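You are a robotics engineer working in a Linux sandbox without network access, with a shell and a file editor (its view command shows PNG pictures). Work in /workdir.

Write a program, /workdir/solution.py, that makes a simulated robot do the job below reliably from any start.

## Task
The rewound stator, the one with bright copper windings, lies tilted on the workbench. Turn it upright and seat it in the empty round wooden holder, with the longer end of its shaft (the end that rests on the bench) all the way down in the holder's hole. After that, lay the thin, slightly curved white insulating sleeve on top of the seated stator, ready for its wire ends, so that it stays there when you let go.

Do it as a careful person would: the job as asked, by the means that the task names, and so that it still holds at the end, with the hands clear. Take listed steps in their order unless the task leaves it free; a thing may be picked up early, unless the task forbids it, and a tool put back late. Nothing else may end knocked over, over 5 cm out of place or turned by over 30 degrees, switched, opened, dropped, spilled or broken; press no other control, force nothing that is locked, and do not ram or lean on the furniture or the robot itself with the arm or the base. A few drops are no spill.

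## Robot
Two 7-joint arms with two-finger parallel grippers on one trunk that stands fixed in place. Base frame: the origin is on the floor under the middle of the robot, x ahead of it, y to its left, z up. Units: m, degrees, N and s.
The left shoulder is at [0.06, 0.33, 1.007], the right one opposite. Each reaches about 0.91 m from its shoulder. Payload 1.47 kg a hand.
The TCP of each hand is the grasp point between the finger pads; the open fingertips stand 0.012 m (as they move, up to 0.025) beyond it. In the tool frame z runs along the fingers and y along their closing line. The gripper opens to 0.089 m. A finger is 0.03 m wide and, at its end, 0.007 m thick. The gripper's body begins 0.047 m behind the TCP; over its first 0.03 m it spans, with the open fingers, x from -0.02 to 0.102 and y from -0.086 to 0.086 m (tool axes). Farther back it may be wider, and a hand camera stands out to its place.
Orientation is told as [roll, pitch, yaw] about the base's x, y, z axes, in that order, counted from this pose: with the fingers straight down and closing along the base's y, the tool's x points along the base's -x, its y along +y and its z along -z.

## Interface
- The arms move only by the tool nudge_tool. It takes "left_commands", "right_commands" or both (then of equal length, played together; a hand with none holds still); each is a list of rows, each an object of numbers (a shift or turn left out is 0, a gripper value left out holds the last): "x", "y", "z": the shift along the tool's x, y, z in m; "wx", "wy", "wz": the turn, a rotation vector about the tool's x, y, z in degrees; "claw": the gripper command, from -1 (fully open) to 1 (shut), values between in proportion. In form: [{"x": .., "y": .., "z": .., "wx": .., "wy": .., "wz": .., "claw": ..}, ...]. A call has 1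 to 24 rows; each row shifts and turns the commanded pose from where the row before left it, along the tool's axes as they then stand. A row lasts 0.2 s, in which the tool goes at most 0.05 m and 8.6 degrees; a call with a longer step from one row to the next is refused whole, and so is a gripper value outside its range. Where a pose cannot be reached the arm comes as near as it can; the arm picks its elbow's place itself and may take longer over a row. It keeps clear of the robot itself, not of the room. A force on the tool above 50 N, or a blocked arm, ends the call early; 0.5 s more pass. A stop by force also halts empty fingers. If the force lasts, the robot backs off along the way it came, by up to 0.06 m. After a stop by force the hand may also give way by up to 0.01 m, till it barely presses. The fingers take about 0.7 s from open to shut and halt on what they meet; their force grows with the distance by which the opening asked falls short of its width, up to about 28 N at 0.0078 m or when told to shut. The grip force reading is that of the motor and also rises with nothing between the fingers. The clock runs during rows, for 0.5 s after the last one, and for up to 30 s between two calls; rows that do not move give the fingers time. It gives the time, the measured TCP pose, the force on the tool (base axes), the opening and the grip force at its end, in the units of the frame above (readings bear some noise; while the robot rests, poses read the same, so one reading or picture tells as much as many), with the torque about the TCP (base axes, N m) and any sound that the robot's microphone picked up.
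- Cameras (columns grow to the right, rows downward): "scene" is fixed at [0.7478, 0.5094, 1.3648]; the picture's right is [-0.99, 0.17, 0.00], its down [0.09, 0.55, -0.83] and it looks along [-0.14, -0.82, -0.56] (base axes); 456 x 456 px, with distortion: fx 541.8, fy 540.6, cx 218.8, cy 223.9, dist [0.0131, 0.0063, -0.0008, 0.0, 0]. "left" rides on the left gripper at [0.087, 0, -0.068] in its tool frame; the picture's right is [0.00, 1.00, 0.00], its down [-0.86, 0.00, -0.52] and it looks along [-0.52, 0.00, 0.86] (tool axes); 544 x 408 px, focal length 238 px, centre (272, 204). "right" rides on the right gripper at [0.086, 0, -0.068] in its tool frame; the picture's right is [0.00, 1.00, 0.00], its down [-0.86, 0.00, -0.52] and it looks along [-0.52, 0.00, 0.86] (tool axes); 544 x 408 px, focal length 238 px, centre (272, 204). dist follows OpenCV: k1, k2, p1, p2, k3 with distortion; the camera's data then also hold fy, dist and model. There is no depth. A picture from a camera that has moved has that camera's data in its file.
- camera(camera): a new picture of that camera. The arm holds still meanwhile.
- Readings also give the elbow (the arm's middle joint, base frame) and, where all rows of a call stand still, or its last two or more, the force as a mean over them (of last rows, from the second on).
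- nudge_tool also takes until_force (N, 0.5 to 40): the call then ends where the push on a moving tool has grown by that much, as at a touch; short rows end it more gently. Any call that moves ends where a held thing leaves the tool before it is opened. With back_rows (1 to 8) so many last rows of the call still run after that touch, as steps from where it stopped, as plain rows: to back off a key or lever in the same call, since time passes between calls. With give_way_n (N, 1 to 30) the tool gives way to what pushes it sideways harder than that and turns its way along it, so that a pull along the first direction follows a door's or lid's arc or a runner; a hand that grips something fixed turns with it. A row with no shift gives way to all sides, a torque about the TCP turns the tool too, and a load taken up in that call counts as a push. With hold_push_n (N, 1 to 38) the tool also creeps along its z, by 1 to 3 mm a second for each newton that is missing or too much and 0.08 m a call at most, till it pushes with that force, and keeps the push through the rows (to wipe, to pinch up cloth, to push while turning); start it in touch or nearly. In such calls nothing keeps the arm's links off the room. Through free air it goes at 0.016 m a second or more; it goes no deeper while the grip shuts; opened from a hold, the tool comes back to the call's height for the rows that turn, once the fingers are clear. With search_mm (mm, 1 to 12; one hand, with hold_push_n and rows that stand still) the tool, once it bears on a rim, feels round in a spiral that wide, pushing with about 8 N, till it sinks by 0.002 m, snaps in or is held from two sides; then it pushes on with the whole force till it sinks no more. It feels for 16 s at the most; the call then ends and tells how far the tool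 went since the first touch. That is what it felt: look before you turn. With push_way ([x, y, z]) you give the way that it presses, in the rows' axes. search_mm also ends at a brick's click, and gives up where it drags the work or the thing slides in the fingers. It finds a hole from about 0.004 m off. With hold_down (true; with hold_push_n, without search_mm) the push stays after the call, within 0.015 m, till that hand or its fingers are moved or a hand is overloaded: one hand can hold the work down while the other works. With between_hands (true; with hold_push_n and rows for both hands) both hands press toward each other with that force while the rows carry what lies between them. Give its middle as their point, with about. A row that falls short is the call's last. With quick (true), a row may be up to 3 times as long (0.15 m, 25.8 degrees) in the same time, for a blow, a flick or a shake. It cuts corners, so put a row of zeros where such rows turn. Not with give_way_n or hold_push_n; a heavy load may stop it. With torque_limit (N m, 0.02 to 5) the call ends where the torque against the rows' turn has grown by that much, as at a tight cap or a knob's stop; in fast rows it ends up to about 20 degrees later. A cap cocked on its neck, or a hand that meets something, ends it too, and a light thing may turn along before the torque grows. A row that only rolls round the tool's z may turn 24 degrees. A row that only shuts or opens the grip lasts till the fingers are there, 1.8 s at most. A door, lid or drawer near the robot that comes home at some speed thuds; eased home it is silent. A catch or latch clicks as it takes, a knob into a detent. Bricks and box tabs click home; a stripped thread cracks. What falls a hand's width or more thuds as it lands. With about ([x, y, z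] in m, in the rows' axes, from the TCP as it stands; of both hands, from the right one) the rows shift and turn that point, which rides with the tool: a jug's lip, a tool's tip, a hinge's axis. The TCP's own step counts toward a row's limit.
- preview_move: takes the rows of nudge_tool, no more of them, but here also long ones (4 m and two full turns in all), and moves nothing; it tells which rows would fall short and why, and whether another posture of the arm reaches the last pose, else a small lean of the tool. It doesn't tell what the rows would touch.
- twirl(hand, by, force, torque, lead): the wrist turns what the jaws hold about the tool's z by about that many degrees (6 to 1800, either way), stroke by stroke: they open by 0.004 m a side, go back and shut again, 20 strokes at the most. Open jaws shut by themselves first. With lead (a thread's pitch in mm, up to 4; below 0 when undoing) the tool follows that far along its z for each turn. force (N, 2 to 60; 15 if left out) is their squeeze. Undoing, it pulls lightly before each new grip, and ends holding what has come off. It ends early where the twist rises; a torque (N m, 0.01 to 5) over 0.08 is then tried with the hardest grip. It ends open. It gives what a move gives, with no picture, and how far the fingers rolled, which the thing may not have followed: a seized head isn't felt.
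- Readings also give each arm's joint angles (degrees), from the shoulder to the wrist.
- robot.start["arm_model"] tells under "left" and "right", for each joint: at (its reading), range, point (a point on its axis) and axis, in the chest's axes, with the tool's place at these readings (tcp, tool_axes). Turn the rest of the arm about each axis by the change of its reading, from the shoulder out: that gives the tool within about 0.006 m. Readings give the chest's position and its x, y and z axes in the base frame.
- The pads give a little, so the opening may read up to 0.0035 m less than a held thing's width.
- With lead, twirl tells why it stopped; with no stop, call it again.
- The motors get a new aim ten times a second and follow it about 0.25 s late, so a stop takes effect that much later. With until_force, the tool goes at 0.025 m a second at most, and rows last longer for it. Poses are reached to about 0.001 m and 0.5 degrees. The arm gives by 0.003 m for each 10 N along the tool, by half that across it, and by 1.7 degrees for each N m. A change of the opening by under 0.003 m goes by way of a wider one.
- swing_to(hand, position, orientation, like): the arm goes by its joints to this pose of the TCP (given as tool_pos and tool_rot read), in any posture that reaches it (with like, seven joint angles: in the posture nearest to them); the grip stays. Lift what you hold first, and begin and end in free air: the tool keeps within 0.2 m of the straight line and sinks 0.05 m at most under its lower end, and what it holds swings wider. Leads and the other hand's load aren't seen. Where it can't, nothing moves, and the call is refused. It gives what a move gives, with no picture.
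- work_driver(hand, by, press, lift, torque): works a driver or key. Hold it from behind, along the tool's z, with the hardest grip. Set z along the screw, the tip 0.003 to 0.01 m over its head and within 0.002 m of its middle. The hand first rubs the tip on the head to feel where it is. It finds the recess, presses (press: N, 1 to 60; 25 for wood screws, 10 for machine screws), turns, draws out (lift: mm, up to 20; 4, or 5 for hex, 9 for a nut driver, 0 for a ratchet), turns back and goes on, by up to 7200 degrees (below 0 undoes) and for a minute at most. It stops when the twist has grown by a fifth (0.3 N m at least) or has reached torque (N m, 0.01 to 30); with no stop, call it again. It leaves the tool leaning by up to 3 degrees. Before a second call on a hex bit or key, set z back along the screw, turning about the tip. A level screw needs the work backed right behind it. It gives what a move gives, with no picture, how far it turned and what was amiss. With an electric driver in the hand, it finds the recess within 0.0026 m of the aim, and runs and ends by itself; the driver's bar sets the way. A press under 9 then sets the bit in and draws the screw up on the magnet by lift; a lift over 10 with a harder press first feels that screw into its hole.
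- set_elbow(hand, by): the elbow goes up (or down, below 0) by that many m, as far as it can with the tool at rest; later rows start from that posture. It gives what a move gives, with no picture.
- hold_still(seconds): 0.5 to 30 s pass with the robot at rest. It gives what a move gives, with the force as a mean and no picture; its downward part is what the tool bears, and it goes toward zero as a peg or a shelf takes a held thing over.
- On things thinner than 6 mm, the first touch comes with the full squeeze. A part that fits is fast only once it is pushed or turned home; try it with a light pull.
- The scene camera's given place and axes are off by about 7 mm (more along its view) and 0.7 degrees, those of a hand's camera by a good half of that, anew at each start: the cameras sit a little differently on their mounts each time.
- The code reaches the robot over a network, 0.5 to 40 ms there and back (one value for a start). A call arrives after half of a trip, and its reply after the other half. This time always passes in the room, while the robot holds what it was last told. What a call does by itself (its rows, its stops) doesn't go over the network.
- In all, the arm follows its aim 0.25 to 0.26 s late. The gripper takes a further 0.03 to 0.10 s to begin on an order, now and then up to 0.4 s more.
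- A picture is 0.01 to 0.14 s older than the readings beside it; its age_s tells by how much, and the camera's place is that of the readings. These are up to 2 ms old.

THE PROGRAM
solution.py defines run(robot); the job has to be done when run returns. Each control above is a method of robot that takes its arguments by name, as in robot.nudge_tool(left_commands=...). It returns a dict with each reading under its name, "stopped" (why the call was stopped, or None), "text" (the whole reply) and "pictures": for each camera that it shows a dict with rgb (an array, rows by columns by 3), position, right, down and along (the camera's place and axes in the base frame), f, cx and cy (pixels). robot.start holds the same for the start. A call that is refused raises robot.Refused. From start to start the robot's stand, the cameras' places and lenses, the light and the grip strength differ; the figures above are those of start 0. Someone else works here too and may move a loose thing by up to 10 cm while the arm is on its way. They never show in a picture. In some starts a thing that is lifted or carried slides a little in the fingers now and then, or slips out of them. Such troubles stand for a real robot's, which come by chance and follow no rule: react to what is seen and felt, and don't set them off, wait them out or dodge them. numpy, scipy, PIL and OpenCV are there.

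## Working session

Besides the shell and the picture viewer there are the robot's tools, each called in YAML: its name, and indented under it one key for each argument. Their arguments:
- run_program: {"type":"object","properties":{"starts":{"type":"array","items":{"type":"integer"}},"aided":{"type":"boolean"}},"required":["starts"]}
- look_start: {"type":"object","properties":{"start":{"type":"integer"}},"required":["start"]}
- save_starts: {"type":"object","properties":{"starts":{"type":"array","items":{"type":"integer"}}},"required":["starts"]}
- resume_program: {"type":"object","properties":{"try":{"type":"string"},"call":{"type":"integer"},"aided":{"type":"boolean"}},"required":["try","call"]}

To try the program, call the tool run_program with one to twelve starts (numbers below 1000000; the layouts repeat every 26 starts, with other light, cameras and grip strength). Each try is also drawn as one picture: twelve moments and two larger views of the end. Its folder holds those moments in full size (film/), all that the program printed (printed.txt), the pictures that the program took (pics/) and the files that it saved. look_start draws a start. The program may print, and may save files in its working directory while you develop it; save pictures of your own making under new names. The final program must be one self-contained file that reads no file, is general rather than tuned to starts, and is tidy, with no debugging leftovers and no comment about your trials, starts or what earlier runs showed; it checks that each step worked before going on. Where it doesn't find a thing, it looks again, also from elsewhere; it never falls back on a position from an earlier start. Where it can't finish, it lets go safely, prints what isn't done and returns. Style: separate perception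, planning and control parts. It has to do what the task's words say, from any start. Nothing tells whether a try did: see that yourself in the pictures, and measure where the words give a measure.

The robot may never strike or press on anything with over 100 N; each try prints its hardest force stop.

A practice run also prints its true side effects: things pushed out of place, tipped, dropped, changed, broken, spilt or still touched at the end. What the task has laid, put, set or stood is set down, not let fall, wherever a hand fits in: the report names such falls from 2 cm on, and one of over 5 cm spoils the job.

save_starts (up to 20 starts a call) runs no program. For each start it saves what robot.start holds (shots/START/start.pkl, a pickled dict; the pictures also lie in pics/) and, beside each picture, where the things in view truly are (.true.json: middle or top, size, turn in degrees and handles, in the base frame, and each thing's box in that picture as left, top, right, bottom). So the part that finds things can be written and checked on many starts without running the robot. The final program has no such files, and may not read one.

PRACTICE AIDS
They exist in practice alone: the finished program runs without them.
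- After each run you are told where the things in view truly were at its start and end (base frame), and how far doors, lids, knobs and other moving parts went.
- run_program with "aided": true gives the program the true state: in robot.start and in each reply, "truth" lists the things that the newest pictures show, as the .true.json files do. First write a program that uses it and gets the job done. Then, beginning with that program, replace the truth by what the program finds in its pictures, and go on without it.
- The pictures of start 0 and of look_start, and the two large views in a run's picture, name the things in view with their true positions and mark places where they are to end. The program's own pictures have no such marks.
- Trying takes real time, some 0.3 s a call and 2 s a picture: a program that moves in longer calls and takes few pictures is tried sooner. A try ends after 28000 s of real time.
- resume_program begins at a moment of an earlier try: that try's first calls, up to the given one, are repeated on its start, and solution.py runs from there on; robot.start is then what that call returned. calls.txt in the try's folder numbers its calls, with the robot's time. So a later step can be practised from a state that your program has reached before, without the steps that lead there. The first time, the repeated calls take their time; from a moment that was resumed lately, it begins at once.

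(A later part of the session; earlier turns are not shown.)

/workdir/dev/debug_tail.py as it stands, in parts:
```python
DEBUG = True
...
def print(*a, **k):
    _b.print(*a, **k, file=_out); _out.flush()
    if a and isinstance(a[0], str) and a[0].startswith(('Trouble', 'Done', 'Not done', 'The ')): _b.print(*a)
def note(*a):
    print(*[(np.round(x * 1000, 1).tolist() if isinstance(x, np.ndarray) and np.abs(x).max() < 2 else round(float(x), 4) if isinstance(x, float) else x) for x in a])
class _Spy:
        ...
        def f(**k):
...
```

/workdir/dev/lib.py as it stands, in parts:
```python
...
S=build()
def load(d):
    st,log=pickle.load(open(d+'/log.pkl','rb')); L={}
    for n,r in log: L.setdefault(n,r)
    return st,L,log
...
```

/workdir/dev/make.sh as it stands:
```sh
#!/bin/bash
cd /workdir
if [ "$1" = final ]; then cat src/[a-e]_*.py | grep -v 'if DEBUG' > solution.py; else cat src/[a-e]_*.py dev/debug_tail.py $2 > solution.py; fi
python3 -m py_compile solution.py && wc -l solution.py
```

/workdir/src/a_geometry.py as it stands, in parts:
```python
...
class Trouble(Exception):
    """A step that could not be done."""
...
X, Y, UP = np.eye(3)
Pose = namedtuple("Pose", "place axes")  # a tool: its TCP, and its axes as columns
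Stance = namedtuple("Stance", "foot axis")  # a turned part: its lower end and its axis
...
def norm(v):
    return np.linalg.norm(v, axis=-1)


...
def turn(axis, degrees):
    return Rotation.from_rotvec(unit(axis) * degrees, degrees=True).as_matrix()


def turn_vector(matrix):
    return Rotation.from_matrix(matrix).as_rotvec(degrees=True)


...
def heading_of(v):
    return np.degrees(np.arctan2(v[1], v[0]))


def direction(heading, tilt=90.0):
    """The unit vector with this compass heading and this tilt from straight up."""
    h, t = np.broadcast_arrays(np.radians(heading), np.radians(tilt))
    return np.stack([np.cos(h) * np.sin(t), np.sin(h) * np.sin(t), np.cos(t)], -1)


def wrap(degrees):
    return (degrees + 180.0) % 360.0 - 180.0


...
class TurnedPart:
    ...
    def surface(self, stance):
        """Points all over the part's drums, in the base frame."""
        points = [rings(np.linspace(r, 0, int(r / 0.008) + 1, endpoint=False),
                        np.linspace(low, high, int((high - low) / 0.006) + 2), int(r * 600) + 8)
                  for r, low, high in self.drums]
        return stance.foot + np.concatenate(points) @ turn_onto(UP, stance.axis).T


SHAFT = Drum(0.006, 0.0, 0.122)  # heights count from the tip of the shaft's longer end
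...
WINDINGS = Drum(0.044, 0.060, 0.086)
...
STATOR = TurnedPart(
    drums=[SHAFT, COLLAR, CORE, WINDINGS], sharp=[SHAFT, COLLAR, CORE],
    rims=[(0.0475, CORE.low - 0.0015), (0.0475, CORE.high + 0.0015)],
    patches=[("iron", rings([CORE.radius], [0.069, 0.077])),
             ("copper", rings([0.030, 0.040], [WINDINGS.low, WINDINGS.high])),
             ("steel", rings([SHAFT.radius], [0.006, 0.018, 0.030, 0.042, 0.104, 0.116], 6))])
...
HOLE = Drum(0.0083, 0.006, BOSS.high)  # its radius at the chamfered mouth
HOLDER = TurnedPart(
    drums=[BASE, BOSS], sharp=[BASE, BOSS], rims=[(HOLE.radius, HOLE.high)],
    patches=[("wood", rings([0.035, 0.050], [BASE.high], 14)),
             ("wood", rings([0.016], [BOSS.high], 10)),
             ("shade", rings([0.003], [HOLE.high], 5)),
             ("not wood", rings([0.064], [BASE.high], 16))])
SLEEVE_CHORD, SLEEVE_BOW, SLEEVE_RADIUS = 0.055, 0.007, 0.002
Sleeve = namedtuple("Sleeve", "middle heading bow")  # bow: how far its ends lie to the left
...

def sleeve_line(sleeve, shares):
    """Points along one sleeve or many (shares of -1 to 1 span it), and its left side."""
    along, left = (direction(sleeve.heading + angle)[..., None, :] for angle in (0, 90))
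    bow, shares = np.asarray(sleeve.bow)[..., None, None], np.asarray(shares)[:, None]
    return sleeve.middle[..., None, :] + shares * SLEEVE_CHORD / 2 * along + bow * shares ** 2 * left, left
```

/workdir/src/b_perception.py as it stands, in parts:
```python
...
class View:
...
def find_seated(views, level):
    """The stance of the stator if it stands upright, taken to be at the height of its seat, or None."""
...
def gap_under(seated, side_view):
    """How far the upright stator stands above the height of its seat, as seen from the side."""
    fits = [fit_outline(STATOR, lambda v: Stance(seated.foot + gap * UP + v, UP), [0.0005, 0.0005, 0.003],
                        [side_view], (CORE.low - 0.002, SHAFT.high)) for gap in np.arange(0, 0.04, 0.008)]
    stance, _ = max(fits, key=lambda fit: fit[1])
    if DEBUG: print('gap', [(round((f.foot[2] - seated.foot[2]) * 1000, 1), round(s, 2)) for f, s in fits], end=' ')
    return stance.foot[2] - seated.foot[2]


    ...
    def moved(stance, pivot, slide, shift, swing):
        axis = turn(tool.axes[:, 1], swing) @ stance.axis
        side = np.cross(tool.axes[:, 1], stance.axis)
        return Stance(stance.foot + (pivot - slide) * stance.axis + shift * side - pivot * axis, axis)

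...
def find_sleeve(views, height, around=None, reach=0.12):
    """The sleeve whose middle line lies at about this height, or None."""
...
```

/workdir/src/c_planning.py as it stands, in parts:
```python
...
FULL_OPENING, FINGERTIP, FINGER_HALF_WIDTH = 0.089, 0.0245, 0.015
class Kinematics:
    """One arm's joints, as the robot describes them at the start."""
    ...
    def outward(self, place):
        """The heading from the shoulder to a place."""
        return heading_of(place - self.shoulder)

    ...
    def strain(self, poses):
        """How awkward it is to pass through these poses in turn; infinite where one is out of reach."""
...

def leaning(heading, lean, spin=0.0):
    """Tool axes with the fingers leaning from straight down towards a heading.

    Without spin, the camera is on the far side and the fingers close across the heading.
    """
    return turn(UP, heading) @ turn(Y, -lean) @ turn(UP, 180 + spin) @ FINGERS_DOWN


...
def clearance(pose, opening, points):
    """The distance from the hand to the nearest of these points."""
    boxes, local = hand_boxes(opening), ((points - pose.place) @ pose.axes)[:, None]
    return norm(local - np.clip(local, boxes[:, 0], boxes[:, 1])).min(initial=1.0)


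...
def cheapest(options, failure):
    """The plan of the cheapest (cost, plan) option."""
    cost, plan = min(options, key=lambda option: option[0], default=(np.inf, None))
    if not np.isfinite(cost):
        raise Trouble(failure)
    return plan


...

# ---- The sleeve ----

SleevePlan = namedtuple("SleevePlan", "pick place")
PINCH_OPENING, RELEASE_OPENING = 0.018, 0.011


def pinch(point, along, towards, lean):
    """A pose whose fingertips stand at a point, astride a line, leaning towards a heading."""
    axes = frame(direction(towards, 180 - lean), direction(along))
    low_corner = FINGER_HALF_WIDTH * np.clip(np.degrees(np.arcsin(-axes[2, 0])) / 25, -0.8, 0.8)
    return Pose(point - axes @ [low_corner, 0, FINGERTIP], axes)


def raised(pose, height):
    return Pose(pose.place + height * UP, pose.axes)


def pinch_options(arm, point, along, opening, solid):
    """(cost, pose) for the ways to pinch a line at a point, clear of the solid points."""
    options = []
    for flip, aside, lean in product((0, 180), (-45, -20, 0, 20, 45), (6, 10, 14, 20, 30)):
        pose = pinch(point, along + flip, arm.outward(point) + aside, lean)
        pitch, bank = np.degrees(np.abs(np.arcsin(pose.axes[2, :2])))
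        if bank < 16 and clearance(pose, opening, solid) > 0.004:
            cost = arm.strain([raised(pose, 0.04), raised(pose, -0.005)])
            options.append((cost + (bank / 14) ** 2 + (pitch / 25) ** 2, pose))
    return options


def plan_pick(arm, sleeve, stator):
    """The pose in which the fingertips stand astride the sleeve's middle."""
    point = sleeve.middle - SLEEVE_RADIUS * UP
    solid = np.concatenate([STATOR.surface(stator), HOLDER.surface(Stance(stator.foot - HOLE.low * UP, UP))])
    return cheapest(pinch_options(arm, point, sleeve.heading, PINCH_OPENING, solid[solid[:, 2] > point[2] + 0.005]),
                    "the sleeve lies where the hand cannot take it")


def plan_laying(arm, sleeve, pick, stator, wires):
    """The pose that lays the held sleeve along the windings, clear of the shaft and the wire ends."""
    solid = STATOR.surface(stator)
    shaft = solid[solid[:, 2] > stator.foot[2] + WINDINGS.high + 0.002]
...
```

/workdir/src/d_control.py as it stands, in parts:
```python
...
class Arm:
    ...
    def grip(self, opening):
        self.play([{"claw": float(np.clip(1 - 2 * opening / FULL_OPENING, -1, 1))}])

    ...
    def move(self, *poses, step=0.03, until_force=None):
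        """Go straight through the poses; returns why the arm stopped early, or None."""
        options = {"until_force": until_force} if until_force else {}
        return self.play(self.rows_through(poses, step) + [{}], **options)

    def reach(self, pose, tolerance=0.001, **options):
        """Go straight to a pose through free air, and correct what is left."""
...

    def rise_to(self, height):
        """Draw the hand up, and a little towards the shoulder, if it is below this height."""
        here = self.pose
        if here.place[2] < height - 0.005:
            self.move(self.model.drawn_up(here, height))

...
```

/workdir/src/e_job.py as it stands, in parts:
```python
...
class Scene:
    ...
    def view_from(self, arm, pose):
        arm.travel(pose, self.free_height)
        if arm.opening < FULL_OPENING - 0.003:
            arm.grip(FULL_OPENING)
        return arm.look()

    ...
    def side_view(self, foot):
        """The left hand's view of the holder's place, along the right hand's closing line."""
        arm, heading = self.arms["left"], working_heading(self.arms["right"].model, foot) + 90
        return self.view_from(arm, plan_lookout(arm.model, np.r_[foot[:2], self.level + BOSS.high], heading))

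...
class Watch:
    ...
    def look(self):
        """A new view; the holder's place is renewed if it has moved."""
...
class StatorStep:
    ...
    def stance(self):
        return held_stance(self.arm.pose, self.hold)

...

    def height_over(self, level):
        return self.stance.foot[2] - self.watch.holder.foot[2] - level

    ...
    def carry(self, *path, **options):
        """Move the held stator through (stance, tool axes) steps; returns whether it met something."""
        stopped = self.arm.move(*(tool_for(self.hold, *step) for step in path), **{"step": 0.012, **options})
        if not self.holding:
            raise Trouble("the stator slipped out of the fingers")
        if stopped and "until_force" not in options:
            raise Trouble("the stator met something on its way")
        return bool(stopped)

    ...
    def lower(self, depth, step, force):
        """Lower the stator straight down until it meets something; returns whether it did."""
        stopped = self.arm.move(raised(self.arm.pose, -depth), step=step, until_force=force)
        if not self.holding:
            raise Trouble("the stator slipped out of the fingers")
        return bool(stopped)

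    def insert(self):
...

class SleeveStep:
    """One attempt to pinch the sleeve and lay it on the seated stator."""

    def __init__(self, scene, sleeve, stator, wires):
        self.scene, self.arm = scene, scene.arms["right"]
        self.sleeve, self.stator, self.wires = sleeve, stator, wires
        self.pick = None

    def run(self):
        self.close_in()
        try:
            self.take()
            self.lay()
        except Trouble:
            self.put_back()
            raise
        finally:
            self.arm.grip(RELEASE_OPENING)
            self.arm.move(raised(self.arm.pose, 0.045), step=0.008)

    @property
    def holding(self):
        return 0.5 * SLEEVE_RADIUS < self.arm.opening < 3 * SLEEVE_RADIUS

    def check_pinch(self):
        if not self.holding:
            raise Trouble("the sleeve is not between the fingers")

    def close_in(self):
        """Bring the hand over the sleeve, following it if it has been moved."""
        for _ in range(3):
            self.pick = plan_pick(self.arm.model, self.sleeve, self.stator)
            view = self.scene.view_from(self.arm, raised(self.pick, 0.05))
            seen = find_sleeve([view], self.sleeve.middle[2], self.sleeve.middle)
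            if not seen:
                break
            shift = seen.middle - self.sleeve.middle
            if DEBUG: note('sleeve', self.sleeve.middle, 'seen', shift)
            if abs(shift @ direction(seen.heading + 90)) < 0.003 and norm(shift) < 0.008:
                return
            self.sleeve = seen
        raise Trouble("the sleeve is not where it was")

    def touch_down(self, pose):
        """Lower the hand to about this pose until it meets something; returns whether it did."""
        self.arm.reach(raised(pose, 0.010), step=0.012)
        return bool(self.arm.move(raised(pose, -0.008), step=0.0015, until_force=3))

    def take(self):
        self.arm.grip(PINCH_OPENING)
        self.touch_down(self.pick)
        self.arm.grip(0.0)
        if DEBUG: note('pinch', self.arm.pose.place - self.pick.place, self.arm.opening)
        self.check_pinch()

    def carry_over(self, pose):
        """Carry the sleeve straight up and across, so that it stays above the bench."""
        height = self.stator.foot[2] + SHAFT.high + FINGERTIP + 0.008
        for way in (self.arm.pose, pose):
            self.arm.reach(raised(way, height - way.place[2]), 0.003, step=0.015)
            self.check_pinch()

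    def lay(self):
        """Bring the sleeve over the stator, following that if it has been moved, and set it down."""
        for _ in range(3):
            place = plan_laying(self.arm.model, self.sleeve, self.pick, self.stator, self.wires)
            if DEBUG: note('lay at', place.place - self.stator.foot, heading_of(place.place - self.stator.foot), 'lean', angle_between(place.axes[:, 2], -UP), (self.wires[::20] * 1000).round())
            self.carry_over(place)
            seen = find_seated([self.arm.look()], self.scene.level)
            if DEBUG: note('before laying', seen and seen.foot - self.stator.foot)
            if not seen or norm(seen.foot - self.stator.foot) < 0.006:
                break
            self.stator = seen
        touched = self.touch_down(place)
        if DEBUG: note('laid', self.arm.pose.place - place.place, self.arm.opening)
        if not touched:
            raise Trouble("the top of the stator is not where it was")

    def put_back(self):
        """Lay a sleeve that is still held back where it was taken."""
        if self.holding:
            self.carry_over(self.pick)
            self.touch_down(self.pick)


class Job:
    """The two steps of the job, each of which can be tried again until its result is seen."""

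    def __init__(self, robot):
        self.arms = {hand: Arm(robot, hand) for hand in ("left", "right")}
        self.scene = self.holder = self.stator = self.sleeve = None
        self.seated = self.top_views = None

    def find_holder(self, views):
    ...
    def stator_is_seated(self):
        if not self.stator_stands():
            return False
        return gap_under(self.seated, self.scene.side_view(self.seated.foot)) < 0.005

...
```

View /workdir/view/sheet.png

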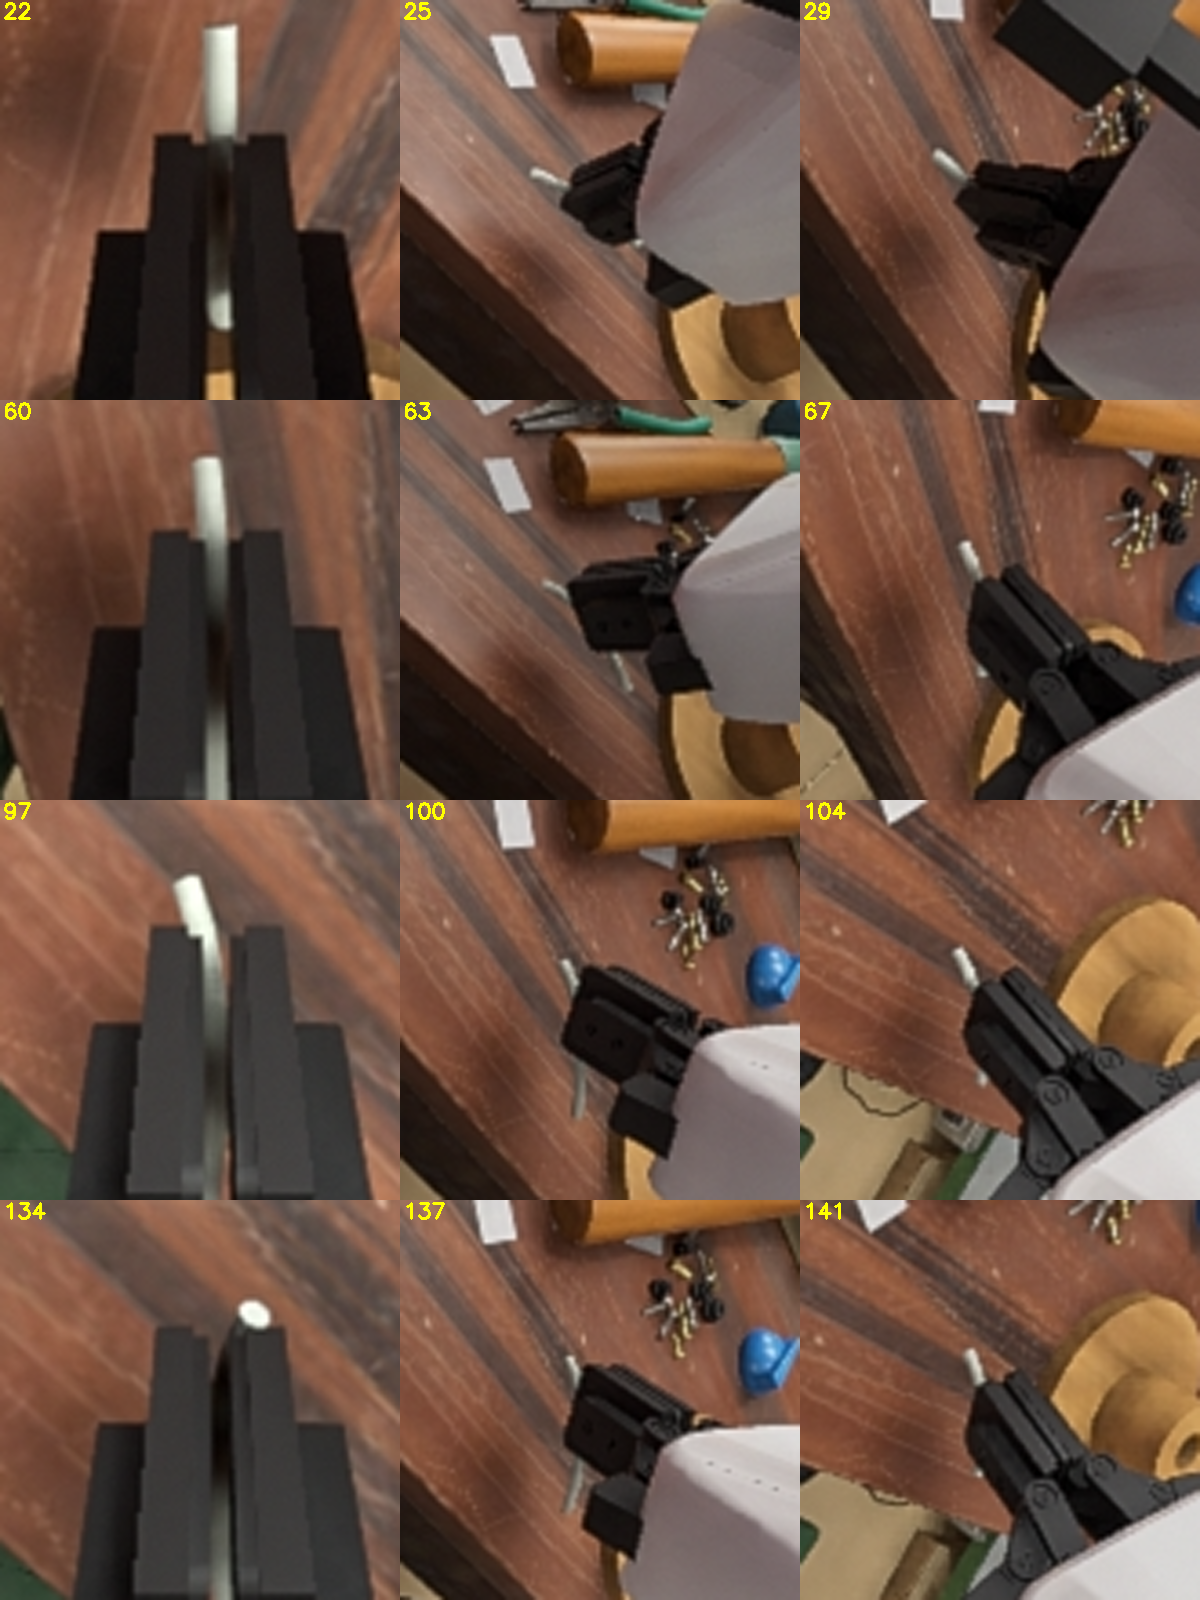

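```bash
cd /workdir; python3 - <<'E'
p='src/c_planning.py'; s=open(p).read()
a=s.index('# ---- The sleeve ----')
s=s[:a]+'''# ---- The sleeve ----

Pinch = namedtuple("Pinch", "pose pitch opening")
NARROW_OPENING, RELEASE_OPENING = 0.008, 0.011


def pinch_pose(arm, point, along, pitch, bank):
    """Fingertips astride a line at a point, pitched along the line and banked outwards across it."""
    side = np.sign(wrap(arm.outward(point) - along))
    axes = turn(direction(along), side * bank) @ leaning(along, pitch)
    low_corner = -FINGER_HALF_WIDTH * min(0.8, pitch / 25)
    return Pose(point - axes @ [low_corner, 0, FINGERTIP], axes)


def plan_pick(arm, sleeve, stator):
    """How to pinch the sleeve's middle. Fingers set askew turn it into line as they shut."""
    point, options = sleeve.middle - SLEEVE_RADIUS * UP, []
    solid = np.concatenate([STATOR.surface(stator), HOLDER.surface(holder_under(stator))])
    solid = solid[solid[:, 2] > point[2] + 0.005]
    for flip, skew, pitch, bank in product((0, 180), range(-60, 61, 20), (0, 12, 24, 36), (0, 4, 8, 12)):
        pose = pinch_pose(arm, point, sleeve.heading + flip + skew, pitch, bank)
        opening = 0.018 + abs(skew) * 0.0002
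        if pose.axes[:, 2] @ direction(arm.outward(point)) < -0.2:
            continue
        if min(clearance(raised(pose, height), opening, solid) for height in (0.0, 0.03)) > 0.006:
            cost = arm.strain([raised(pose, 0.03), raised(pose, -0.005)])
            cost += (bank / 11) ** 2 + (pitch / 45) ** 2 + (skew / 45) ** 2
            options.append((cost, Pinch(pose, pitch, opening)))
    return cheapest(options, "the sleeve lies where the hand cannot take it")


def carrying_pose(arm, pose, stator):
    """The pose lifted straight up over the stator's top, and leant outwards if the reach needs it."""
    place = np.r_[pose.place[:2], stator.foot[2] + SHAFT.high + FINGERTIP + 0.008]
    lifted = {lean: Pose(place, turn(direction(arm.outward(place) - 90), lean) @ pose.axes) for lean in (0, 6, 12, 20)}
    return cheapest([(arm.strain([high]) + lean / 40, high) for lean, high in lifted.items()],
                    "the sleeve cannot be lifted over the stator")


def plan_laying(arm, pinch, stator, wires):
    """The pose that lays the held sleeve along the windings, clear of the shaft and the wire ends."""
    start, solid, options = carrying_pose(arm, pinch.pose, stator), STATOR.surface(stator), []
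    shaft = solid[solid[:, 2] > stator.foot[2] + WINDINGS.high + 0.002]
    for heading, side, bank, tip in product(range(0, 360, 15), (-90, 90), (0, 7, 14), (-8, 0, 8)):
        point = stator.foot + WINDINGS.high * UP + 0.028 * direction(heading)
        pose = pinch_pose(arm, point, heading + side, max(0, pinch.pitch + tip), bank)
        swing = turn_vector(pose.axes @ start.axes.T)
        if norm(swing) < 150 and clearance(pose, RELEASE_OPENING, shaft) > 0.003:
            halfway = Pose((start.place + pose.place) / 2, turn(swing + 1e-9, norm(swing) / 2) @ start.axes)
            crowding = wires[np.arange(heading - 50, heading + 51) % 360].mean() / wires.mean()
            cost = arm.strain([halfway, raised(pose, 0.02)]) + 1.5 * crowding
            options.append((cost + norm(swing) / 400 + (bank / 25) ** 2 + (tip / 15) ** 2, pose))
    return cheapest(options, "the top of the stator is out of reach")
'''
s=s.replace('''def leaning(''','''def raised(pose, height):
    return Pose(pose.place + height * UP, pose.axes)


def leaning(''')
open(p,'w').write(s)
p='src/a_geometry.py'; s=open(p).read()
s=s.replace('''def sleeve_line(''','''def holder_under(stator):
    return Stance(stator.foot - HOLE.low * UP, UP)


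def sleeve_line(''')
open(p,'w').write(s)

p='src/e_job.py'; s=open(p).read()
a=s.index('class SleeveStep:'); b=s.index('class Job:')
s=s[:a]+'''class SleeveStep:
    """One attempt to pinch the sleeve and lay it on the seated stator."""

    def __init__(self, scene, sleeve, stator, wires):
        self.scene, self.arm = scene, scene.arms["right"]
        self.sleeve, self.stator, self.wires = sleeve, stator, wires
        self.pinch = None

    def run(self):
        self.close_in()
        self.take()
        try:
            self.lay()
        except Trouble:
            self.put_back()
            raise
        finally:
            self.let_go()

    @property
    def holding(self):
        """The pads give so much that the sleeve may read as a fraction of its width."""
        return self.arm.opening > 0.0003

    def close_in(self):
        """Bring the hand over the sleeve, following it if it has been moved."""
        for _ in range(3):
            self.pinch = plan_pick(self.arm.model, self.sleeve, self.stator)
            view = self.scene.view_from(self.arm, raised(self.pinch.pose, 0.03))
            seen = find_sleeve([view], self.sleeve.middle[2], self.sleeve.middle)
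            if not seen:
                break
            shift = seen.middle - self.sleeve.middle
            if DEBUG: note('sleeve', self.sleeve.middle, 'seen', shift, 'pitch', self.pinch.pitch, 'open', self.pinch.opening, 'bank', np.degrees(np.arcsin(self.pinch.pose.axes[2, 1])))
            if abs(shift @ direction(seen.heading + 90)) < 0.003 and norm(shift) < 0.008:
                return
            self.sleeve = seen
        raise Trouble("the sleeve is not where it was")

    def touch_down(self, pose):
        """Lower the hand to about this pose until it meets something; returns whether it did."""
        self.arm.reach(raised(pose, 0.014), 0.0015, step=0.005, until_force=6)
        return self.arm.feel_down(0.022, 0.0015, 3)

    def take(self):
        """Narrow the fingers and feel for the bench again before shutting, so that both tips are low."""
        self.arm.grip(self.pinch.opening)
        self.touch_down(self.pinch.pose)
        self.arm.grip(NARROW_OPENING)
        self.arm.feel_down(0.005, 0.001, 3)
        self.arm.grip(0.0)
        if DEBUG: note('pinch', self.arm.pose.place - self.pinch.pose.place, self.arm.opening)
        if not self.holding or self.arm.opening > NARROW_OPENING:
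            self.let_go()
            raise Trouble("the fingers did not close on the sleeve")

    def carry_over(self, pose):
        """Carry the sleeve straight up and across, so that it stays above the bench."""
        for way in (self.arm.pose, pose):
            stopped = self.arm.move(carrying_pose(self.arm.model, way, self.stator), step=0.015)
            if not self.holding:
                raise Trouble("the sleeve slipped out of the fingers")
            if stopped:
                raise Trouble("the sleeve met something on its way")

    def lay(self):
        """Bring the sleeve over the stator, following that if it has been moved, and set it down."""
        for _ in range(3):
            place = plan_laying(self.arm.model, self.pinch, self.stator, self.wires)
            if DEBUG: note('lay at', heading_of(place.place + FINGERTIP * place.axes[:, 2] - self.stator.foot), np.degrees(np.arcsin(place.axes[2, :2])).round().tolist(), (self.wires[::20] * 1000).round().astype(int).tolist())
            self.carry_over(place)
            seen = find_seated([self.arm.look()], self.scene.level)
            if DEBUG: note('before laying', seen and seen.foot - self.stator.foot)
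            if not seen or norm(seen.foot - self.stator.foot) < 0.006:
                break
            self.stator = seen
        touched = self.touch_down(place)
        if DEBUG: note('laid', self.arm.pose.place - place.place, self.arm.opening)
        if not touched:
            raise Trouble("the top of the stator is not where it was")

    def put_back(self):
        """Lay a sleeve that is still held back where it was taken."""
        if self.holding:
            self.carry_over(self.pinch.pose)
            self.touch_down(self.pinch.pose)

    def let_go(self):
        self.arm.grip(RELEASE_OPENING)
        self.arm.move(raised(self.arm.pose, 0.04), step=0.008)


'''+s[b:]
s=s.replace('''        stopped = self.arm.move(raised(self.arm.pose, -depth), step=step, until_force=force)
        if not self.holding:
            raise Trouble("the stator slipped out of the fingers")
        return bool(stopped)
''','''        touched = self.arm.feel_down(depth, step, force)
        self.check_grip()
        return touched
''')
s=s.replace('''        if not self.holding:
            raise Trouble("the stator slipped out of the fingers")
''','''        self.check_grip()
''')
s=s.replace('''    def height_over(self''','''    def check_grip(self):
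        if not self.holding:
            raise Trouble("the stator slipped out of the fingers")

    def height_over(self''')
s=s.replace("self.scene.side_view(self.seated.foot)) < 0.005","self.scene.side_view(self.seated.foot)) < 0.006")
open(p,'w').write(s)
p='src/d_control.py'; s=open(p).read()
s=s.replace('''    def rise_to(''','''    def feel_down(self, depth, step, force):
        """Go straight down, by this depth at most; returns whether something was met."""
        return bool(self.move(raised(self.pose, -depth), step=step, until_force=force))

    def rise_to(''')
open(p,'w').write(s)
p='src/b_perception.py'; s=open(p).read()
s=s.replace("print('gap', [(round((f.foot[2] - seated.foot[2]) * 1000, 1), round(s, 2)) for f, s in fits], end=' ')","print('gap', round((stance.foot[2] - seated.foot[2]) * 1000, 1), [round(float(s), 2) for f, s in fits], end=' ')")
open(p,'w').write(s)
E
cat > dev/t14.py <<'E'
from lib import *
st,log=pickle.load(open('runs/016_start13/log.pkl','rb')); K=S.Kinematics(st,'right')
w=np.ones(360)*1e-6; w[135:185]=w[235:275]=.03
for H in ((.775,-.16),(.775,-.11),(.725,-.11)):
  T=S.Stance(np.array([*H,.766]),S.UP)
  for dx,dy,hd in ((0,0,106),(0,.1,106),(.07,.07,106),(.1,0,106),(.07,.07,20),(0,-.03,106),(0,-.03,10),(0.03,-.02,50)):
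    sl=S.Sleeve(np.array([H[0]-.036+dx,H[1]+.109+dy,.763]),hd,-.007); t=time.time()
    try:
        p=S.plan_pick(K,sl,T); t1=time.time()-t; pl=S.plan_laying(K,p,T,w)
        print(H,dx,dy,hd,'along',round(S.heading_of(p.pose.axes[:,0])),'pitch',p.pitch,'bank',np.degrees(np.arcsin(p.pose.axes[2,1])).round(),'skew',round((p.opening-.018)/.0002),'| lay',round(S.heading_of(pl.place+.0245*pl.axes[:,2]-.012*min(1,p.pitch/20)*pl.axes[:,0]-T.foot)),round(S.heading_of(pl.axes[:,0])),np.degrees(np.arcsin(pl.axes[2,:2])).round(),round(t1,1),round(time.time()-t,1))
    except S.Trouble as e: print(H,dx,dy,hd,e)
E
python3 dev/t14.py
```

```text
(0.775, -0.16) 0 0 106 along 107 pitch 12 bank 4.0 skew 0 | lay 120 31 [12.  7.] 2.0 3.8
(0.775, -0.16) 0 0.1 106 along 88 pitch 24 bank 4.0 skew 20 | lay 120 33 [24.  7.] 4.5 6.3
(0.775, -0.16) 0.07 0.07 106 along 69 pitch 36 bank 4.0 skew 40 | lay 75 -15 [36. -0.] 5.3 8.4
(0.775, -0.16) 0.1 0 106 the sleeve lies where the hand cannot take it
(0.775, -0.16) 0.07 0.07 20 along 20 pitch 36 bank -0.0 skew 0 | lay 75 -15 [36. -0.] 4.8 7.8
(0.775, -0.16) 0 -0.03 106 along 106 pitch 0 bank 4.0 skew 0 | lay 110 31 [8. 7.] 1.3 3.0
(0.775, -0.16) 0 -0.03 10 along 130 pitch 0 bank 4.0 skew 60 | lay 110 31 [8. 7.] 1.0 3.1
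(0.775, -0.16) 0.03 -0.02 50 along 70 pitch 0 bank 12.0 skew 20 | lay 110 31 [8. 7.] 1.4 2.9
(0.775, -0.11) 0 0 106 along 88 pitch 12 bank 8.0 skew 20 | lay 120 31 [12.  7.] 1.9 3.5
(0.775, -0.11) 0 0.1 106 along 66 pitch 36 bank -0.0 skew 40 | lay 75 -15 [36. -0.] 4.7 7.4
(0.775, -0.11) 0.07 0.07 106 along 49 pitch 36 bank 4.0 skew 60 | lay 75 -15 [36. -0.] 4.9 7.6
(0.775, -0.11) 0.1 0 106 the sleeve lies where the hand cannot take it
(0.775, -0.11) 0.07 0.07 20 along 20 pitch 36 bank -0.0 skew 0 | lay 75 -15 [36. -0.] 4.3 7.3
(0.775, -0.11) 0 -0.03 106 along 106 pitch 0 bank 8.0 skew 0 | lay 110 31 [8. 7.] 1.4 3.1
(0.775, -0.11) 0 -0.03 10 along -53 pitch 36 bank -4.0 skew 60 | lay 75 -15 [36. -0.] 1.0 3.8
(0.775, -0.11) 0.03 -0.02 50 along 90 pitch 0 bank 12.0 skew 40 | lay 110 31 [8. 7.] 1.4 3.1
(0.725, -0.11) 0 0 106 along 106 pitch 0 bank 4.0 skew 0 | lay 110 31 [8. 7.] 1.6 3.2
(0.725, -0.11) 0 0.1 106 along 86 pitch 24 bank -0.0 skew 20 | lay 120 33 [24.  7.] 4.1 5.8
(0.725, -0.11) 0.07 0.07 106 along 66 pitch 36 bank -0.0 skew 40 | lay -30 60 [36. -0.] 4.9 7.7
(0.725, -0.11) 0.1 0 106 the sleeve lies where the hand cannot take it
(0.725, -0.11) 0.07 0.07 20 along 20 pitch 24 bank -0.0 skew 0 | lay 120 33 [24.  7.] 4.1 5.6
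(0.725, -0.11) 0 -0.03 106 along 106 pitch 0 bank 4.0 skew 0 | lay 110 31 [8. 7.] 1.2 2.8
(0.725, -0.11) 0 -0.03 10 along 130 pitch 0 bank 4.0 skew 60 | lay 110 31 [8. 7.] 0.9 2.7
(0.725, -0.11) 0.03 -0.02 50 along 70 pitch 0 bank 4.0 skew 20 | lay 110 31 [8. 7.] 1.3 2.8
```

```bash
cd /workdir; dev/make.sh
```

```text
1461 solution.py
```

run_program:
  starts: [100,101,102,103,104,105,106,107]

```text
start 100: the program ran to its end; ended at 181 s after 112 calls; force stops 0; side effects: none; picture: runs/018_start100/film.png
truly, at the start (base frame, m): rewound stator middle [0.718, -0.234, 0.799], turned 98.0 degrees; right stator holder hole top [0.725, -0.11, 0.766], turned -90.0 degrees; curved glass sleeve middle [0.689, -0.001, 0.762]; wooden stator holder middle [0.725, -0.11, 0.785], turned -90.0 degrees; green screwdriver middle [0.739, -0.378, 0.768], turned 43.0 degrees
truly, at the end (base frame, m): rewound stator middle [0.726, -0.11, 0.827], turned 116.0 degrees; right stator holder hole top [0.725, -0.11, 0.766], turned -90.0 degrees; curved glass sleeve middle [0.734, -0.135, 0.856]; green screwdriver middle [0.739, -0.378, 0.768], turned 43.0 degrees; right stator wire end middle [0.694, -0.097, 0.859]; combination pliers middle [0.738, -0.425, 0.768], turned -98.0 degrees; combination pliers handle middle [0.751, -0.451, 0.768], turned to -0.0 degrees (shut -1.0, open 28.0); paper press lever middle [0.756, 0.15, 0.813], turned to -0.0 degrees (shut 0.0, open 31.0); red wire stripper middle [0.759, 0.22, 0.765], turned -142.0 degrees; red screwdriver middle [0.822, -0.398, 0.773], turned 55.0 degrees; slot paper middle [0.712, 0.151, 0.76], turned -2.0 degrees
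truly, parts that move: combination pliers handle turns from -1 (shut) to 28 (open) degrees: -0 at the start, -0 to -0 on the way, -0 at the end; paper press lever turns from 0 (shut) to 31 (open) degrees: -0 at the start, -0 to -0 on the way, -0 at the end; red wire stripper handle turns from 10 (shut) to -14 (open) degrees: 0 at the start, 0 to 0 on the way, 0 at the end; grey motor shaft turns from 0 (shut) to 360 (open) degrees: 0.1 at the start, 0.1 to 0.1 on the way, 0.1 at the end; fan stand spindle turns from 0 (shut) to 360 (open) degrees: -0 at the start, -0 to -0 on the way, -0 at the end; speed switch stem turns from 0 (shut) to 135 (open) degrees: 0 at the start, 0 to 0 on the way, 0 at the end
Done: the stator is seated and the sleeve lies on top of it.

start 101: the program ran to its end; ended at 174 s after 105 calls; force stops 0; side effects: none; picture: runs/018_start101/film.png
truly, at the start (base frame, m): rewound stator middle [0.718, -0.234, 0.799], turned 98.0 degrees; right stator holder hole top [0.725, -0.11, 0.766], turned -90.0 degrees; curved glass sleeve middle [0.689, 0.0, 0.762]
truly, at the end (base frame, m): rewound stator middle [0.722, -0.234, 0.821], turned 116.0 degrees; right stator holder hole top [0.725, -0.11, 0.766], turned -90.0 degrees; curved glass sleeve middle [0.702, -0.205, 0.849]; taped mixer shell middle [0.73, 0.301, 0.805], turned -90.0 degrees; green screwdriver middle [0.739, -0.378, 0.768], turned 43.0 degrees; combination pliers middle [0.738, -0.425, 0.768], turned -98.0 degrees; combination pliers handle middle [0.751, -0.45, 0.768], turned to -0.0 degrees (shut -1.0, open 28.0); paper press lever middle [0.756, 0.15, 0.813], turned to -0.0 degrees (shut 0.0, open 31.0); red wire stripper middle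 [0.759, 0.22, 0.765], turned -142.0 degrees; red screwdriver middle [0.823, -0.398, 0.773], turned 55.0 degrees; slot paper middle [0.712, 0.151, 0.76], turned -2.0 degrees
truly, parts that move: combination pliers handle turns from -1 (shut) to 28 (open) degrees: -0 at the start, -0 to -0 on the way, -0 at the end; paper press lever turns from 0 (shut) to 31 (open) degrees: -0 at the start, -0 to -0 on the way, -0 at the end; grey motor shaft turns from 0 (shut) to 360 (open) degrees: 0.1 at the start, 0.1 to 0.1 on the way, 0.1 at the end; red wire stripper handle turns from 10 (shut) to -14 (open) degrees: 0 at the start, 0 to 0 on the way, 0 at the end; cream motor shaft turns from 0 (shut) to 360 (open) degrees: -0 at the start, -0 to -0 on the way, -0 at the end; green long-nose pliers handle turns from 2 (shut) to -22 (open) degrees: -0 at the start, -0 to -0 on the way, -0 at the end; fan stand spindle turns from 0 (shut) to 360 (open) degrees: -0 at the start, -0 to -0 on the way, -0 at the end; speed switch stem turns from 0 (shut) to 135 (open) degrees: 0 at the start, 0 to 0 on the way, 0 at the end
Trouble: the stator slipped out of the fingers.
Done: the stator is seated and the sleeve lies on top of it.

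start 102: the program ran to its end; ended at 187 s after 113 calls; force stops 0; side effects: none; picture: runs/018_start102/film.png
truly, at the start (base frame, m): rewound stator middle [0.718, -0.234, 0.799], turned 98.0 degrees; right stator holder hole top [0.725, -0.11, 0.766], turned -90.0 degrees; curved glass sleeve middle [0.689, -0.001, 0.762]; slot paper middle [0.712, 0.151, 0.76], turned -2.0 degrees; paper press lever middle [0.756, 0.15, 0.813], turned to -0.0 degrees (shut 0.0, open 31.0); taped mixer shell middle [0.73, 0.301, 0.805], turned -90.0 degrees; slot paper middle [0.741, 0.058, 0.76], turned -122.0 degrees; slot paper press middle [0.791, 0.157, 0.793], turned -90.0 degrees; slot paper middle [0.772, 0.094, 0.76], turned -102.0 degrees; slot paper middle [0.776, 0.089, 0.761], turned -102.0 degrees; red wire stripper middle [0.759, 0.22, 0.765], turned -142.0 degrees; red wire stripper handle middle [0.78, 0.209, 0.764], turned to 0.0 degrees (shut 10.0, open -14.0); wooden stator holder middle [0.725, -0.11, 0.785], turned -90.0 degrees
truly, at the end (base frame, m): rewound stator middle [0.725, -0.109, 0.827], turned 116.0 degrees; right stator holder hole top [0.725, -0.11, 0.766], turned -90.0 degrees; curved glass sleeve middle [0.733, -0.134, 0.856]; taped mixer shell middle [0.73, 0.301, 0.805], turned -90.0 degrees; green screwdriver middle [0.739, -0.378, 0.768], turned 43.0 degrees; combination pliers middle [0.738, -0.425, 0.768], turned -98.0 degrees; combination pliers handle middle [0.751, -0.451, 0.768], turned to -0.0 degrees (shut -1.0, open 28.0); paper press lever middle [0.756, 0.15, 0.813], turned to -0.0 degrees (shut 0.0, open 31.0); red screwdriver middle [0.822, -0.398, 0.773], turned 55.0 degrees; red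 wire stripper middle [0.759, 0.22, 0.765], turned -142.0 degrees; slot paper middle [0.712, 0.151, 0.76], turned -2.0 degrees
truly, parts that move: paper press lever turns from 0 (shut) to 31 (open) degrees: -0 at the start, -0 to -0 on the way, -0 at the end; red wire stripper handle turns from 10 (shut) to -14 (open) degrees: 0 at the start, 0 to 0 on the way, 0 at the end; combination pliers handle turns from -1 (shut) to 28 (open) degrees: -0 at the start, -0 to -0 on the way, -0 at the end; grey motor shaft turns from 0 (shut) to 360 (open) degrees: 0.1 at the start, 0.1 to 0.1 on the way, 0.1 at the end; green long-nose pliers handle turns from 2 (shut) to -22 (open) degrees: -0 at the start, -0 to -0 on the way, -0 at the end; fan stand spindle turns from 0 (shut) to 360 (open) degrees: -0 at the start, -0 to -0 on the way, -0 at the end; speed switch stem turns from 0 (shut) to 135 (open) degrees: 0 at the start, 0 to 0 on the way, 0 at the end
Done: the stator is seated and the sleeve lies on top of it.

start 103: the program ran to its end; ended at 183 s after 115 calls; force stops 0; side effects: none; picture: runs/018_start103/film.png
truly, at the start (base frame, m): rewound stator middle [0.718, -0.234, 0.799], turned 98.0 degrees; right stator holder hole top [0.725, -0.11, 0.766], turned -90.0 degrees; curved glass sleeve middle [0.689, -0.001, 0.762]
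truly, at the end (base frame, m): rewound stator middle [0.725, -0.11, 0.827], turned 116.0 degrees; right stator holder hole top [0.725, -0.11, 0.766], turned -90.0 degrees; curved glass sleeve middle [0.739, -0.136, 0.855]; taped mixer shell middle [0.73, 0.301, 0.805], turned -90.0 degrees; green screwdriver middle [0.739, -0.378, 0.768], turned 43.0 degrees; combination pliers middle [0.738, -0.425, 0.768], turned -98.0 degrees; combination pliers handle middle [0.751, -0.451, 0.768], turned to -0.0 degrees (shut -1.0, open 28.0); paper press lever middle [0.756, 0.15, 0.813], turned to -0.0 degrees (shut 0.0, open 31.0); red screwdriver middle [0.822, -0.398, 0.773], turned 55.0 degrees; red wire stripper middle [0.759, 0.22, 0.765], turned -142.0 degrees; slot paper middle [0.712, 0.151, 0.76], turned -2.0 degrees
truly, parts that move: combination pliers handle turns from -1 (shut) to 28 (open) degrees: -0 at the start, -0 to -0 on the way, -0 at the end; paper press lever turns from 0 (shut) to 31 (open) degrees: -0 at the start, -0 to -0 on the way, -0 at the end; grey motor shaft turns from 0 (shut) to 360 (open) degrees: 0.1 at the start, 0.1 to 0.1 on the way, 0.1 at the end; red wire stripper handle turns from 10 (shut) to -14 (open) degrees: 0 at the start, 0 to 0 on the way, 0 at the end; green long-nose pliers handle turns from 2 (shut) to -22 (open) degrees: -0 at the start, -0 to -0 on the way, -0 at the end; fan stand spindle turns from 0 (shut) to 360 (open) degrees: -0 at the start, -0 to -0 on the way, -0 at the end; speed switch stem turns from 0 (shut) to 135 (open) degrees: 0 at the start, 0 to 0 on the way, 0 at the end
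Done: the stator is seated and the sleeve lies on top of it.

start 104: the program ran to its end; ended at 191 s after 123 calls; force stops 0; side effects: none; picture: runs/018_start104/film.png
truly, at the start (base frame, m): rewound stator middle [0.768, -0.284, 0.799], turned 98.0 degrees; right stator holder hole top [0.775, -0.16, 0.766], turned -90.0 degrees; curved glass sleeve middle [0.739, -0.051, 0.762]
truly, at the end (base frame, m): rewound stator middle [0.774, -0.16, 0.827], turned 111.0 degrees; right stator holder hole top [0.775, -0.16, 0.766], turned -90.0 degrees; curved glass sleeve middle [0.777, -0.189, 0.855]; right stator wire end middle [0.743, -0.145, 0.859]; taped mixer shell middle [0.78, 0.251, 0.805], turned -90.0 degrees; green screwdriver middle [0.789, -0.428, 0.768], turned 43.0 degrees; combination pliers middle [0.788, -0.475, 0.768], turned -98.0 degrees
truly, parts that move: paper press lever turns from 0 (shut) to 31 (open) degrees: -0 at the start, -0 to -0 on the way, -0 at the end; red wire stripper handle turns from 10 (shut) to -14 (open) degrees: 0 at the start, 0 to 0 on the way, 0 at the end; grey motor shaft turns from 0 (shut) to 360 (open) degrees: 0.1 at the start, 0.1 to 0.1 on the way, 0.1 at the end; cream motor shaft turns from 0 (shut) to 360 (open) degrees: -0 at the start, -0 to -0 on the way, -0 at the end; fan stand spindle turns from 0 (shut) to 360 (open) degrees: -0 at the start, -0 to -0 on the way, -0 at the end; green long-nose pliers handle turns from 2 (shut) to -22 (open) degrees: -0 at the start, -0 to -0 on the way, -0 at the end; combination pliers handle turns from -1 (shut) to 28 (open) degrees: -0 at the start, -0 to -0 on the way, -0 at the end; speed switch stem turns from 0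 (shut) to 135 (open) degrees: 0 at the start, 0 to 0 on the way, 0 at the end
Done: the stator is seated and the sleeve lies on top of it.

start 105: the program ran to its end; ended at 186 s after 117 calls; force stops 0; side effects: none; picture: runs/018_start105/film.png
truly, at the start (base frame, m): rewound stator middle [0.768, -0.234, 0.799], turned 98.0 degrees; right stator holder hole top [0.775, -0.11, 0.766], turned -90.0 degrees; curved glass sleeve middle [0.739, 0.0, 0.762]
truly, at the end (base frame, m): rewound stator middle [0.776, -0.11, 0.827], turned 115.0 degrees; right stator holder hole top [0.775, -0.11, 0.766], turned -90.0 degrees; curved glass sleeve middle [0.774, -0.137, 0.856]; taped mixer shell middle [0.78, 0.301, 0.805], turned -90.0 degrees; green screwdriver middle [0.789, -0.378, 0.768], turned 43.0 degrees; combination pliers middle [0.788, -0.425, 0.768], turned -98.0 degrees; combination pliers handle middle [0.801, -0.45, 0.768], turned to -0.0 degrees (shut -1.0, open 28.0)
truly, parts that move: combination pliers handle turns from -1 (shut) to 28 (open) degrees: -0 at the start, -0 to -0 on the way, -0 at the end; paper press lever turns from 0 (shut) to 31 (open) degrees: -0 at the start, -0 to -0 on the way, -0 at the end; red wire stripper handle turns from 10 (shut) to -14 (open) degrees: 0 at the start, 0 to 0 on the way, 0 at the end; grey motor shaft turns from 0 (shut) to 360 (open) degrees: 0.1 at the start, 0.1 to 0.1 on the way, 0.1 at the end; green long-nose pliers handle turns from 2 (shut) to -22 (open) degrees: -0 at the start, -0 to -0 on the way, -0 at the end; fan stand spindle turns from 0 (shut) to 360 (open) degrees: -0 at the start, -0 to -0 on the way, -0 at the end; speed switch stem turns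 from 0 (shut) to 135 (open) degrees: 0 at the start, 0 to 0 on the way, 0 at the end
Done: the stator is seated and the sleeve lies on top of it.

start 106: the program ran to its end; ended at 193 s after 124 calls; force stops 0; side effects: none; picture: runs/018_start106/film.png
truly, at the start (base frame, m): rewound stator middle [0.718, -0.234, 0.799], turned 98.0 degrees; right stator holder hole top [0.725, -0.11, 0.766], turned -90.0 degrees; curved glass sleeve middle [0.689, -0.001, 0.762]; slot paper middle [0.712, 0.151, 0.76], turned -2.0 degrees; paper press lever middle [0.756, 0.15, 0.813], turned to -0.0 degrees (shut 0.0, open 31.0); taped mixer shell middle [0.73, 0.301, 0.805], turned -90.0 degrees; slot paper middle [0.741, 0.058, 0.76], turned -122.0 degrees; slot paper press middle [0.791, 0.157, 0.793], turned -90.0 degrees; slot paper middle [0.772, 0.094, 0.76], turned -102.0 degrees; red wire stripper middle [0.759, 0.22, 0.765], turned -142.0 degrees; slot paper middle [0.776, 0.089, 0.761], turned -102.0 degrees; red wire stripper handle middle [0.78, 0.209, 0.764], turned to 0.0 degrees (shut 10.0, open -14.0); wooden stator holder middle [0.725, -0.11, 0.785], turned -90.0 degrees
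truly, at the end (base frame, m): rewound stator middle [0.725, -0.111, 0.827], turned 117.0 degrees; right stator holder hole top [0.725, -0.11, 0.766], turned -90.0 degrees; curved glass sleeve middle [0.734, -0.138, 0.855]; taped mixer shell middle [0.73, 0.301, 0.805], turned -90.0 degrees; green screwdriver middle [0.739, -0.378, 0.768], turned 43.0 degrees; right stator wire end middle [0.693, -0.098, 0.859]; combination pliers middle [0.738, -0.425, 0.768], turned -98.0 degrees; combination pliers handle middle [0.751, -0.451, 0.768], turned to -0.0 degrees (shut -1.0, open 28.0); paper press lever middle [0.756, 0.15, 0.813], turned to -0.0 degrees (shut 0.0, open 31.0); red screwdriver middle [0.822, -0.398, 0.773], turned 55.0 degrees; red wire stripper middle [0.759, 0.22, 0.765], turned -142.0 degrees; slot paper middle [0.712, 0.151, 0.76], turned -2.0 degrees
truly, parts that move: paper press lever turns from 0 (shut) to 31 (open) degrees: -0 at the start, -0 to -0 on the way, -0 at the end; red wire stripper handle turns from 10 (shut) to -14 (open) degrees: 0 at the start, 0 to 0 on the way, 0 at the end; combination pliers handle turns from -1 (shut) to 28 (open) degrees: -0 at the start, -0 to -0 on the way, -0 at the end; grey motor shaft turns from 0 (shut) to 360 (open) degrees: 0.1 at the start, 0.1 to 0.1 on the way, 0.1 at the end; green long-nose pliers handle turns from 2 (shut) to -22 (open) degrees: -0 at the start, -0 to -0 on the way, -0 at the end; fan stand spindle turns from 0 (shut) to 360 (open) degrees: -0 at the start, -0 to -0 on the way, -0 at the end; speed switch stem turns from 0 (shut) to 135 (open) degrees: 0 at the start, 0 to 0 on the way, 0 at the end
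Done: the stator is seated and the sleeve lies on top of it.

start 107: the program ran to its end; ended at 194 s after 119 calls; force stops 0; side effects: none; picture: runs/018_start107/film.png
truly, at the start (base frame, m): rewound stator middle [0.768, -0.284, 0.799], turned 98.0 degrees; right stator holder hole top [0.775, -0.16, 0.766], turned -90.0 degrees; curved glass sleeve middle [0.739, -0.05, 0.762]; green screwdriver middle [0.789, -0.428, 0.768], turned 43.0 degrees; slot paper middle [0.762, 0.101, 0.76], turned -2.0 degrees; paper press lever middle [0.806, 0.1, 0.813], turned to -0.0 degrees (shut 0.0, open 31.0); combination pliers middle [0.788, -0.475, 0.768], turned -98.0 degrees; wooden stator holder middle [0.775, -0.16, 0.785], turned -90.0 degrees; slot paper middle [0.791, 0.008, 0.76], turned -122.0 degrees; combination pliers handle middle [0.801, -0.5, 0.768], turned to -0.0 degrees (shut -1.0, open 28.0); taped mixer shell middle [0.78, 0.251, 0.805], turned -90.0 degrees; slot paper middle [0.822, 0.044, 0.76], turned -102.0 degrees; slot paper press middle [0.841, 0.108, 0.793], turned -90.0 degrees; slot paper middle [0.826, 0.04, 0.761], turned -102.0 degrees; red wire stripper middle [0.809, 0.17, 0.765], turned -142.0 degrees; red screwdriver middle [0.873, -0.448, 0.773], turned 55.0 degrees
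truly, at the end (base frame, m): rewound stator middle [0.776, -0.159, 0.827], turned 111.0 degrees; right stator holder hole top [0.775, -0.16, 0.766], turned -90.0 degrees; curved glass sleeve middle [0.773, -0.186, 0.856]; green screwdriver middle [0.789, -0.428, 0.768], turned 43.0 degrees; combination pliers middle [0.788, -0.475, 0.768], turned -98.0 degrees
truly, parts that move: paper press lever turns from 0 (shut) to 31 (open) degrees: -0 at the start, -0 to -0 on the way, -0 at the end; combination pliers handle turns from -1 (shut) to 28 (open) degrees: -0 at the start, -0 to -0 on the way, -0 at the end; red wire stripper handle turns from 10 (shut) to -14 (open) degrees: 0 at the start, 0 to 0 on the way, 0 at the end; grey motor shaft turns from 0 (shut) to 360 (open) degrees: 0.1 at the start, 0.1 to 0.1 on the way, 0.1 at the end; cream motor shaft turns from 0 (shut) to 360 (open) degrees: -0 at the start, -0 to -0 on the way, -0 at the end; fan stand spindle turns from 0 (shut) to 360 (open) degrees: -0 at the start, -0 to -0 on the way, -0 at the end; speed switch stem turns from 0 (shut) to 135 (open) degrees: 0 at the start, 0 to 0 on the way, 0 at the end
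Done: the stator is seated and the sleeve lies on top of it.
```

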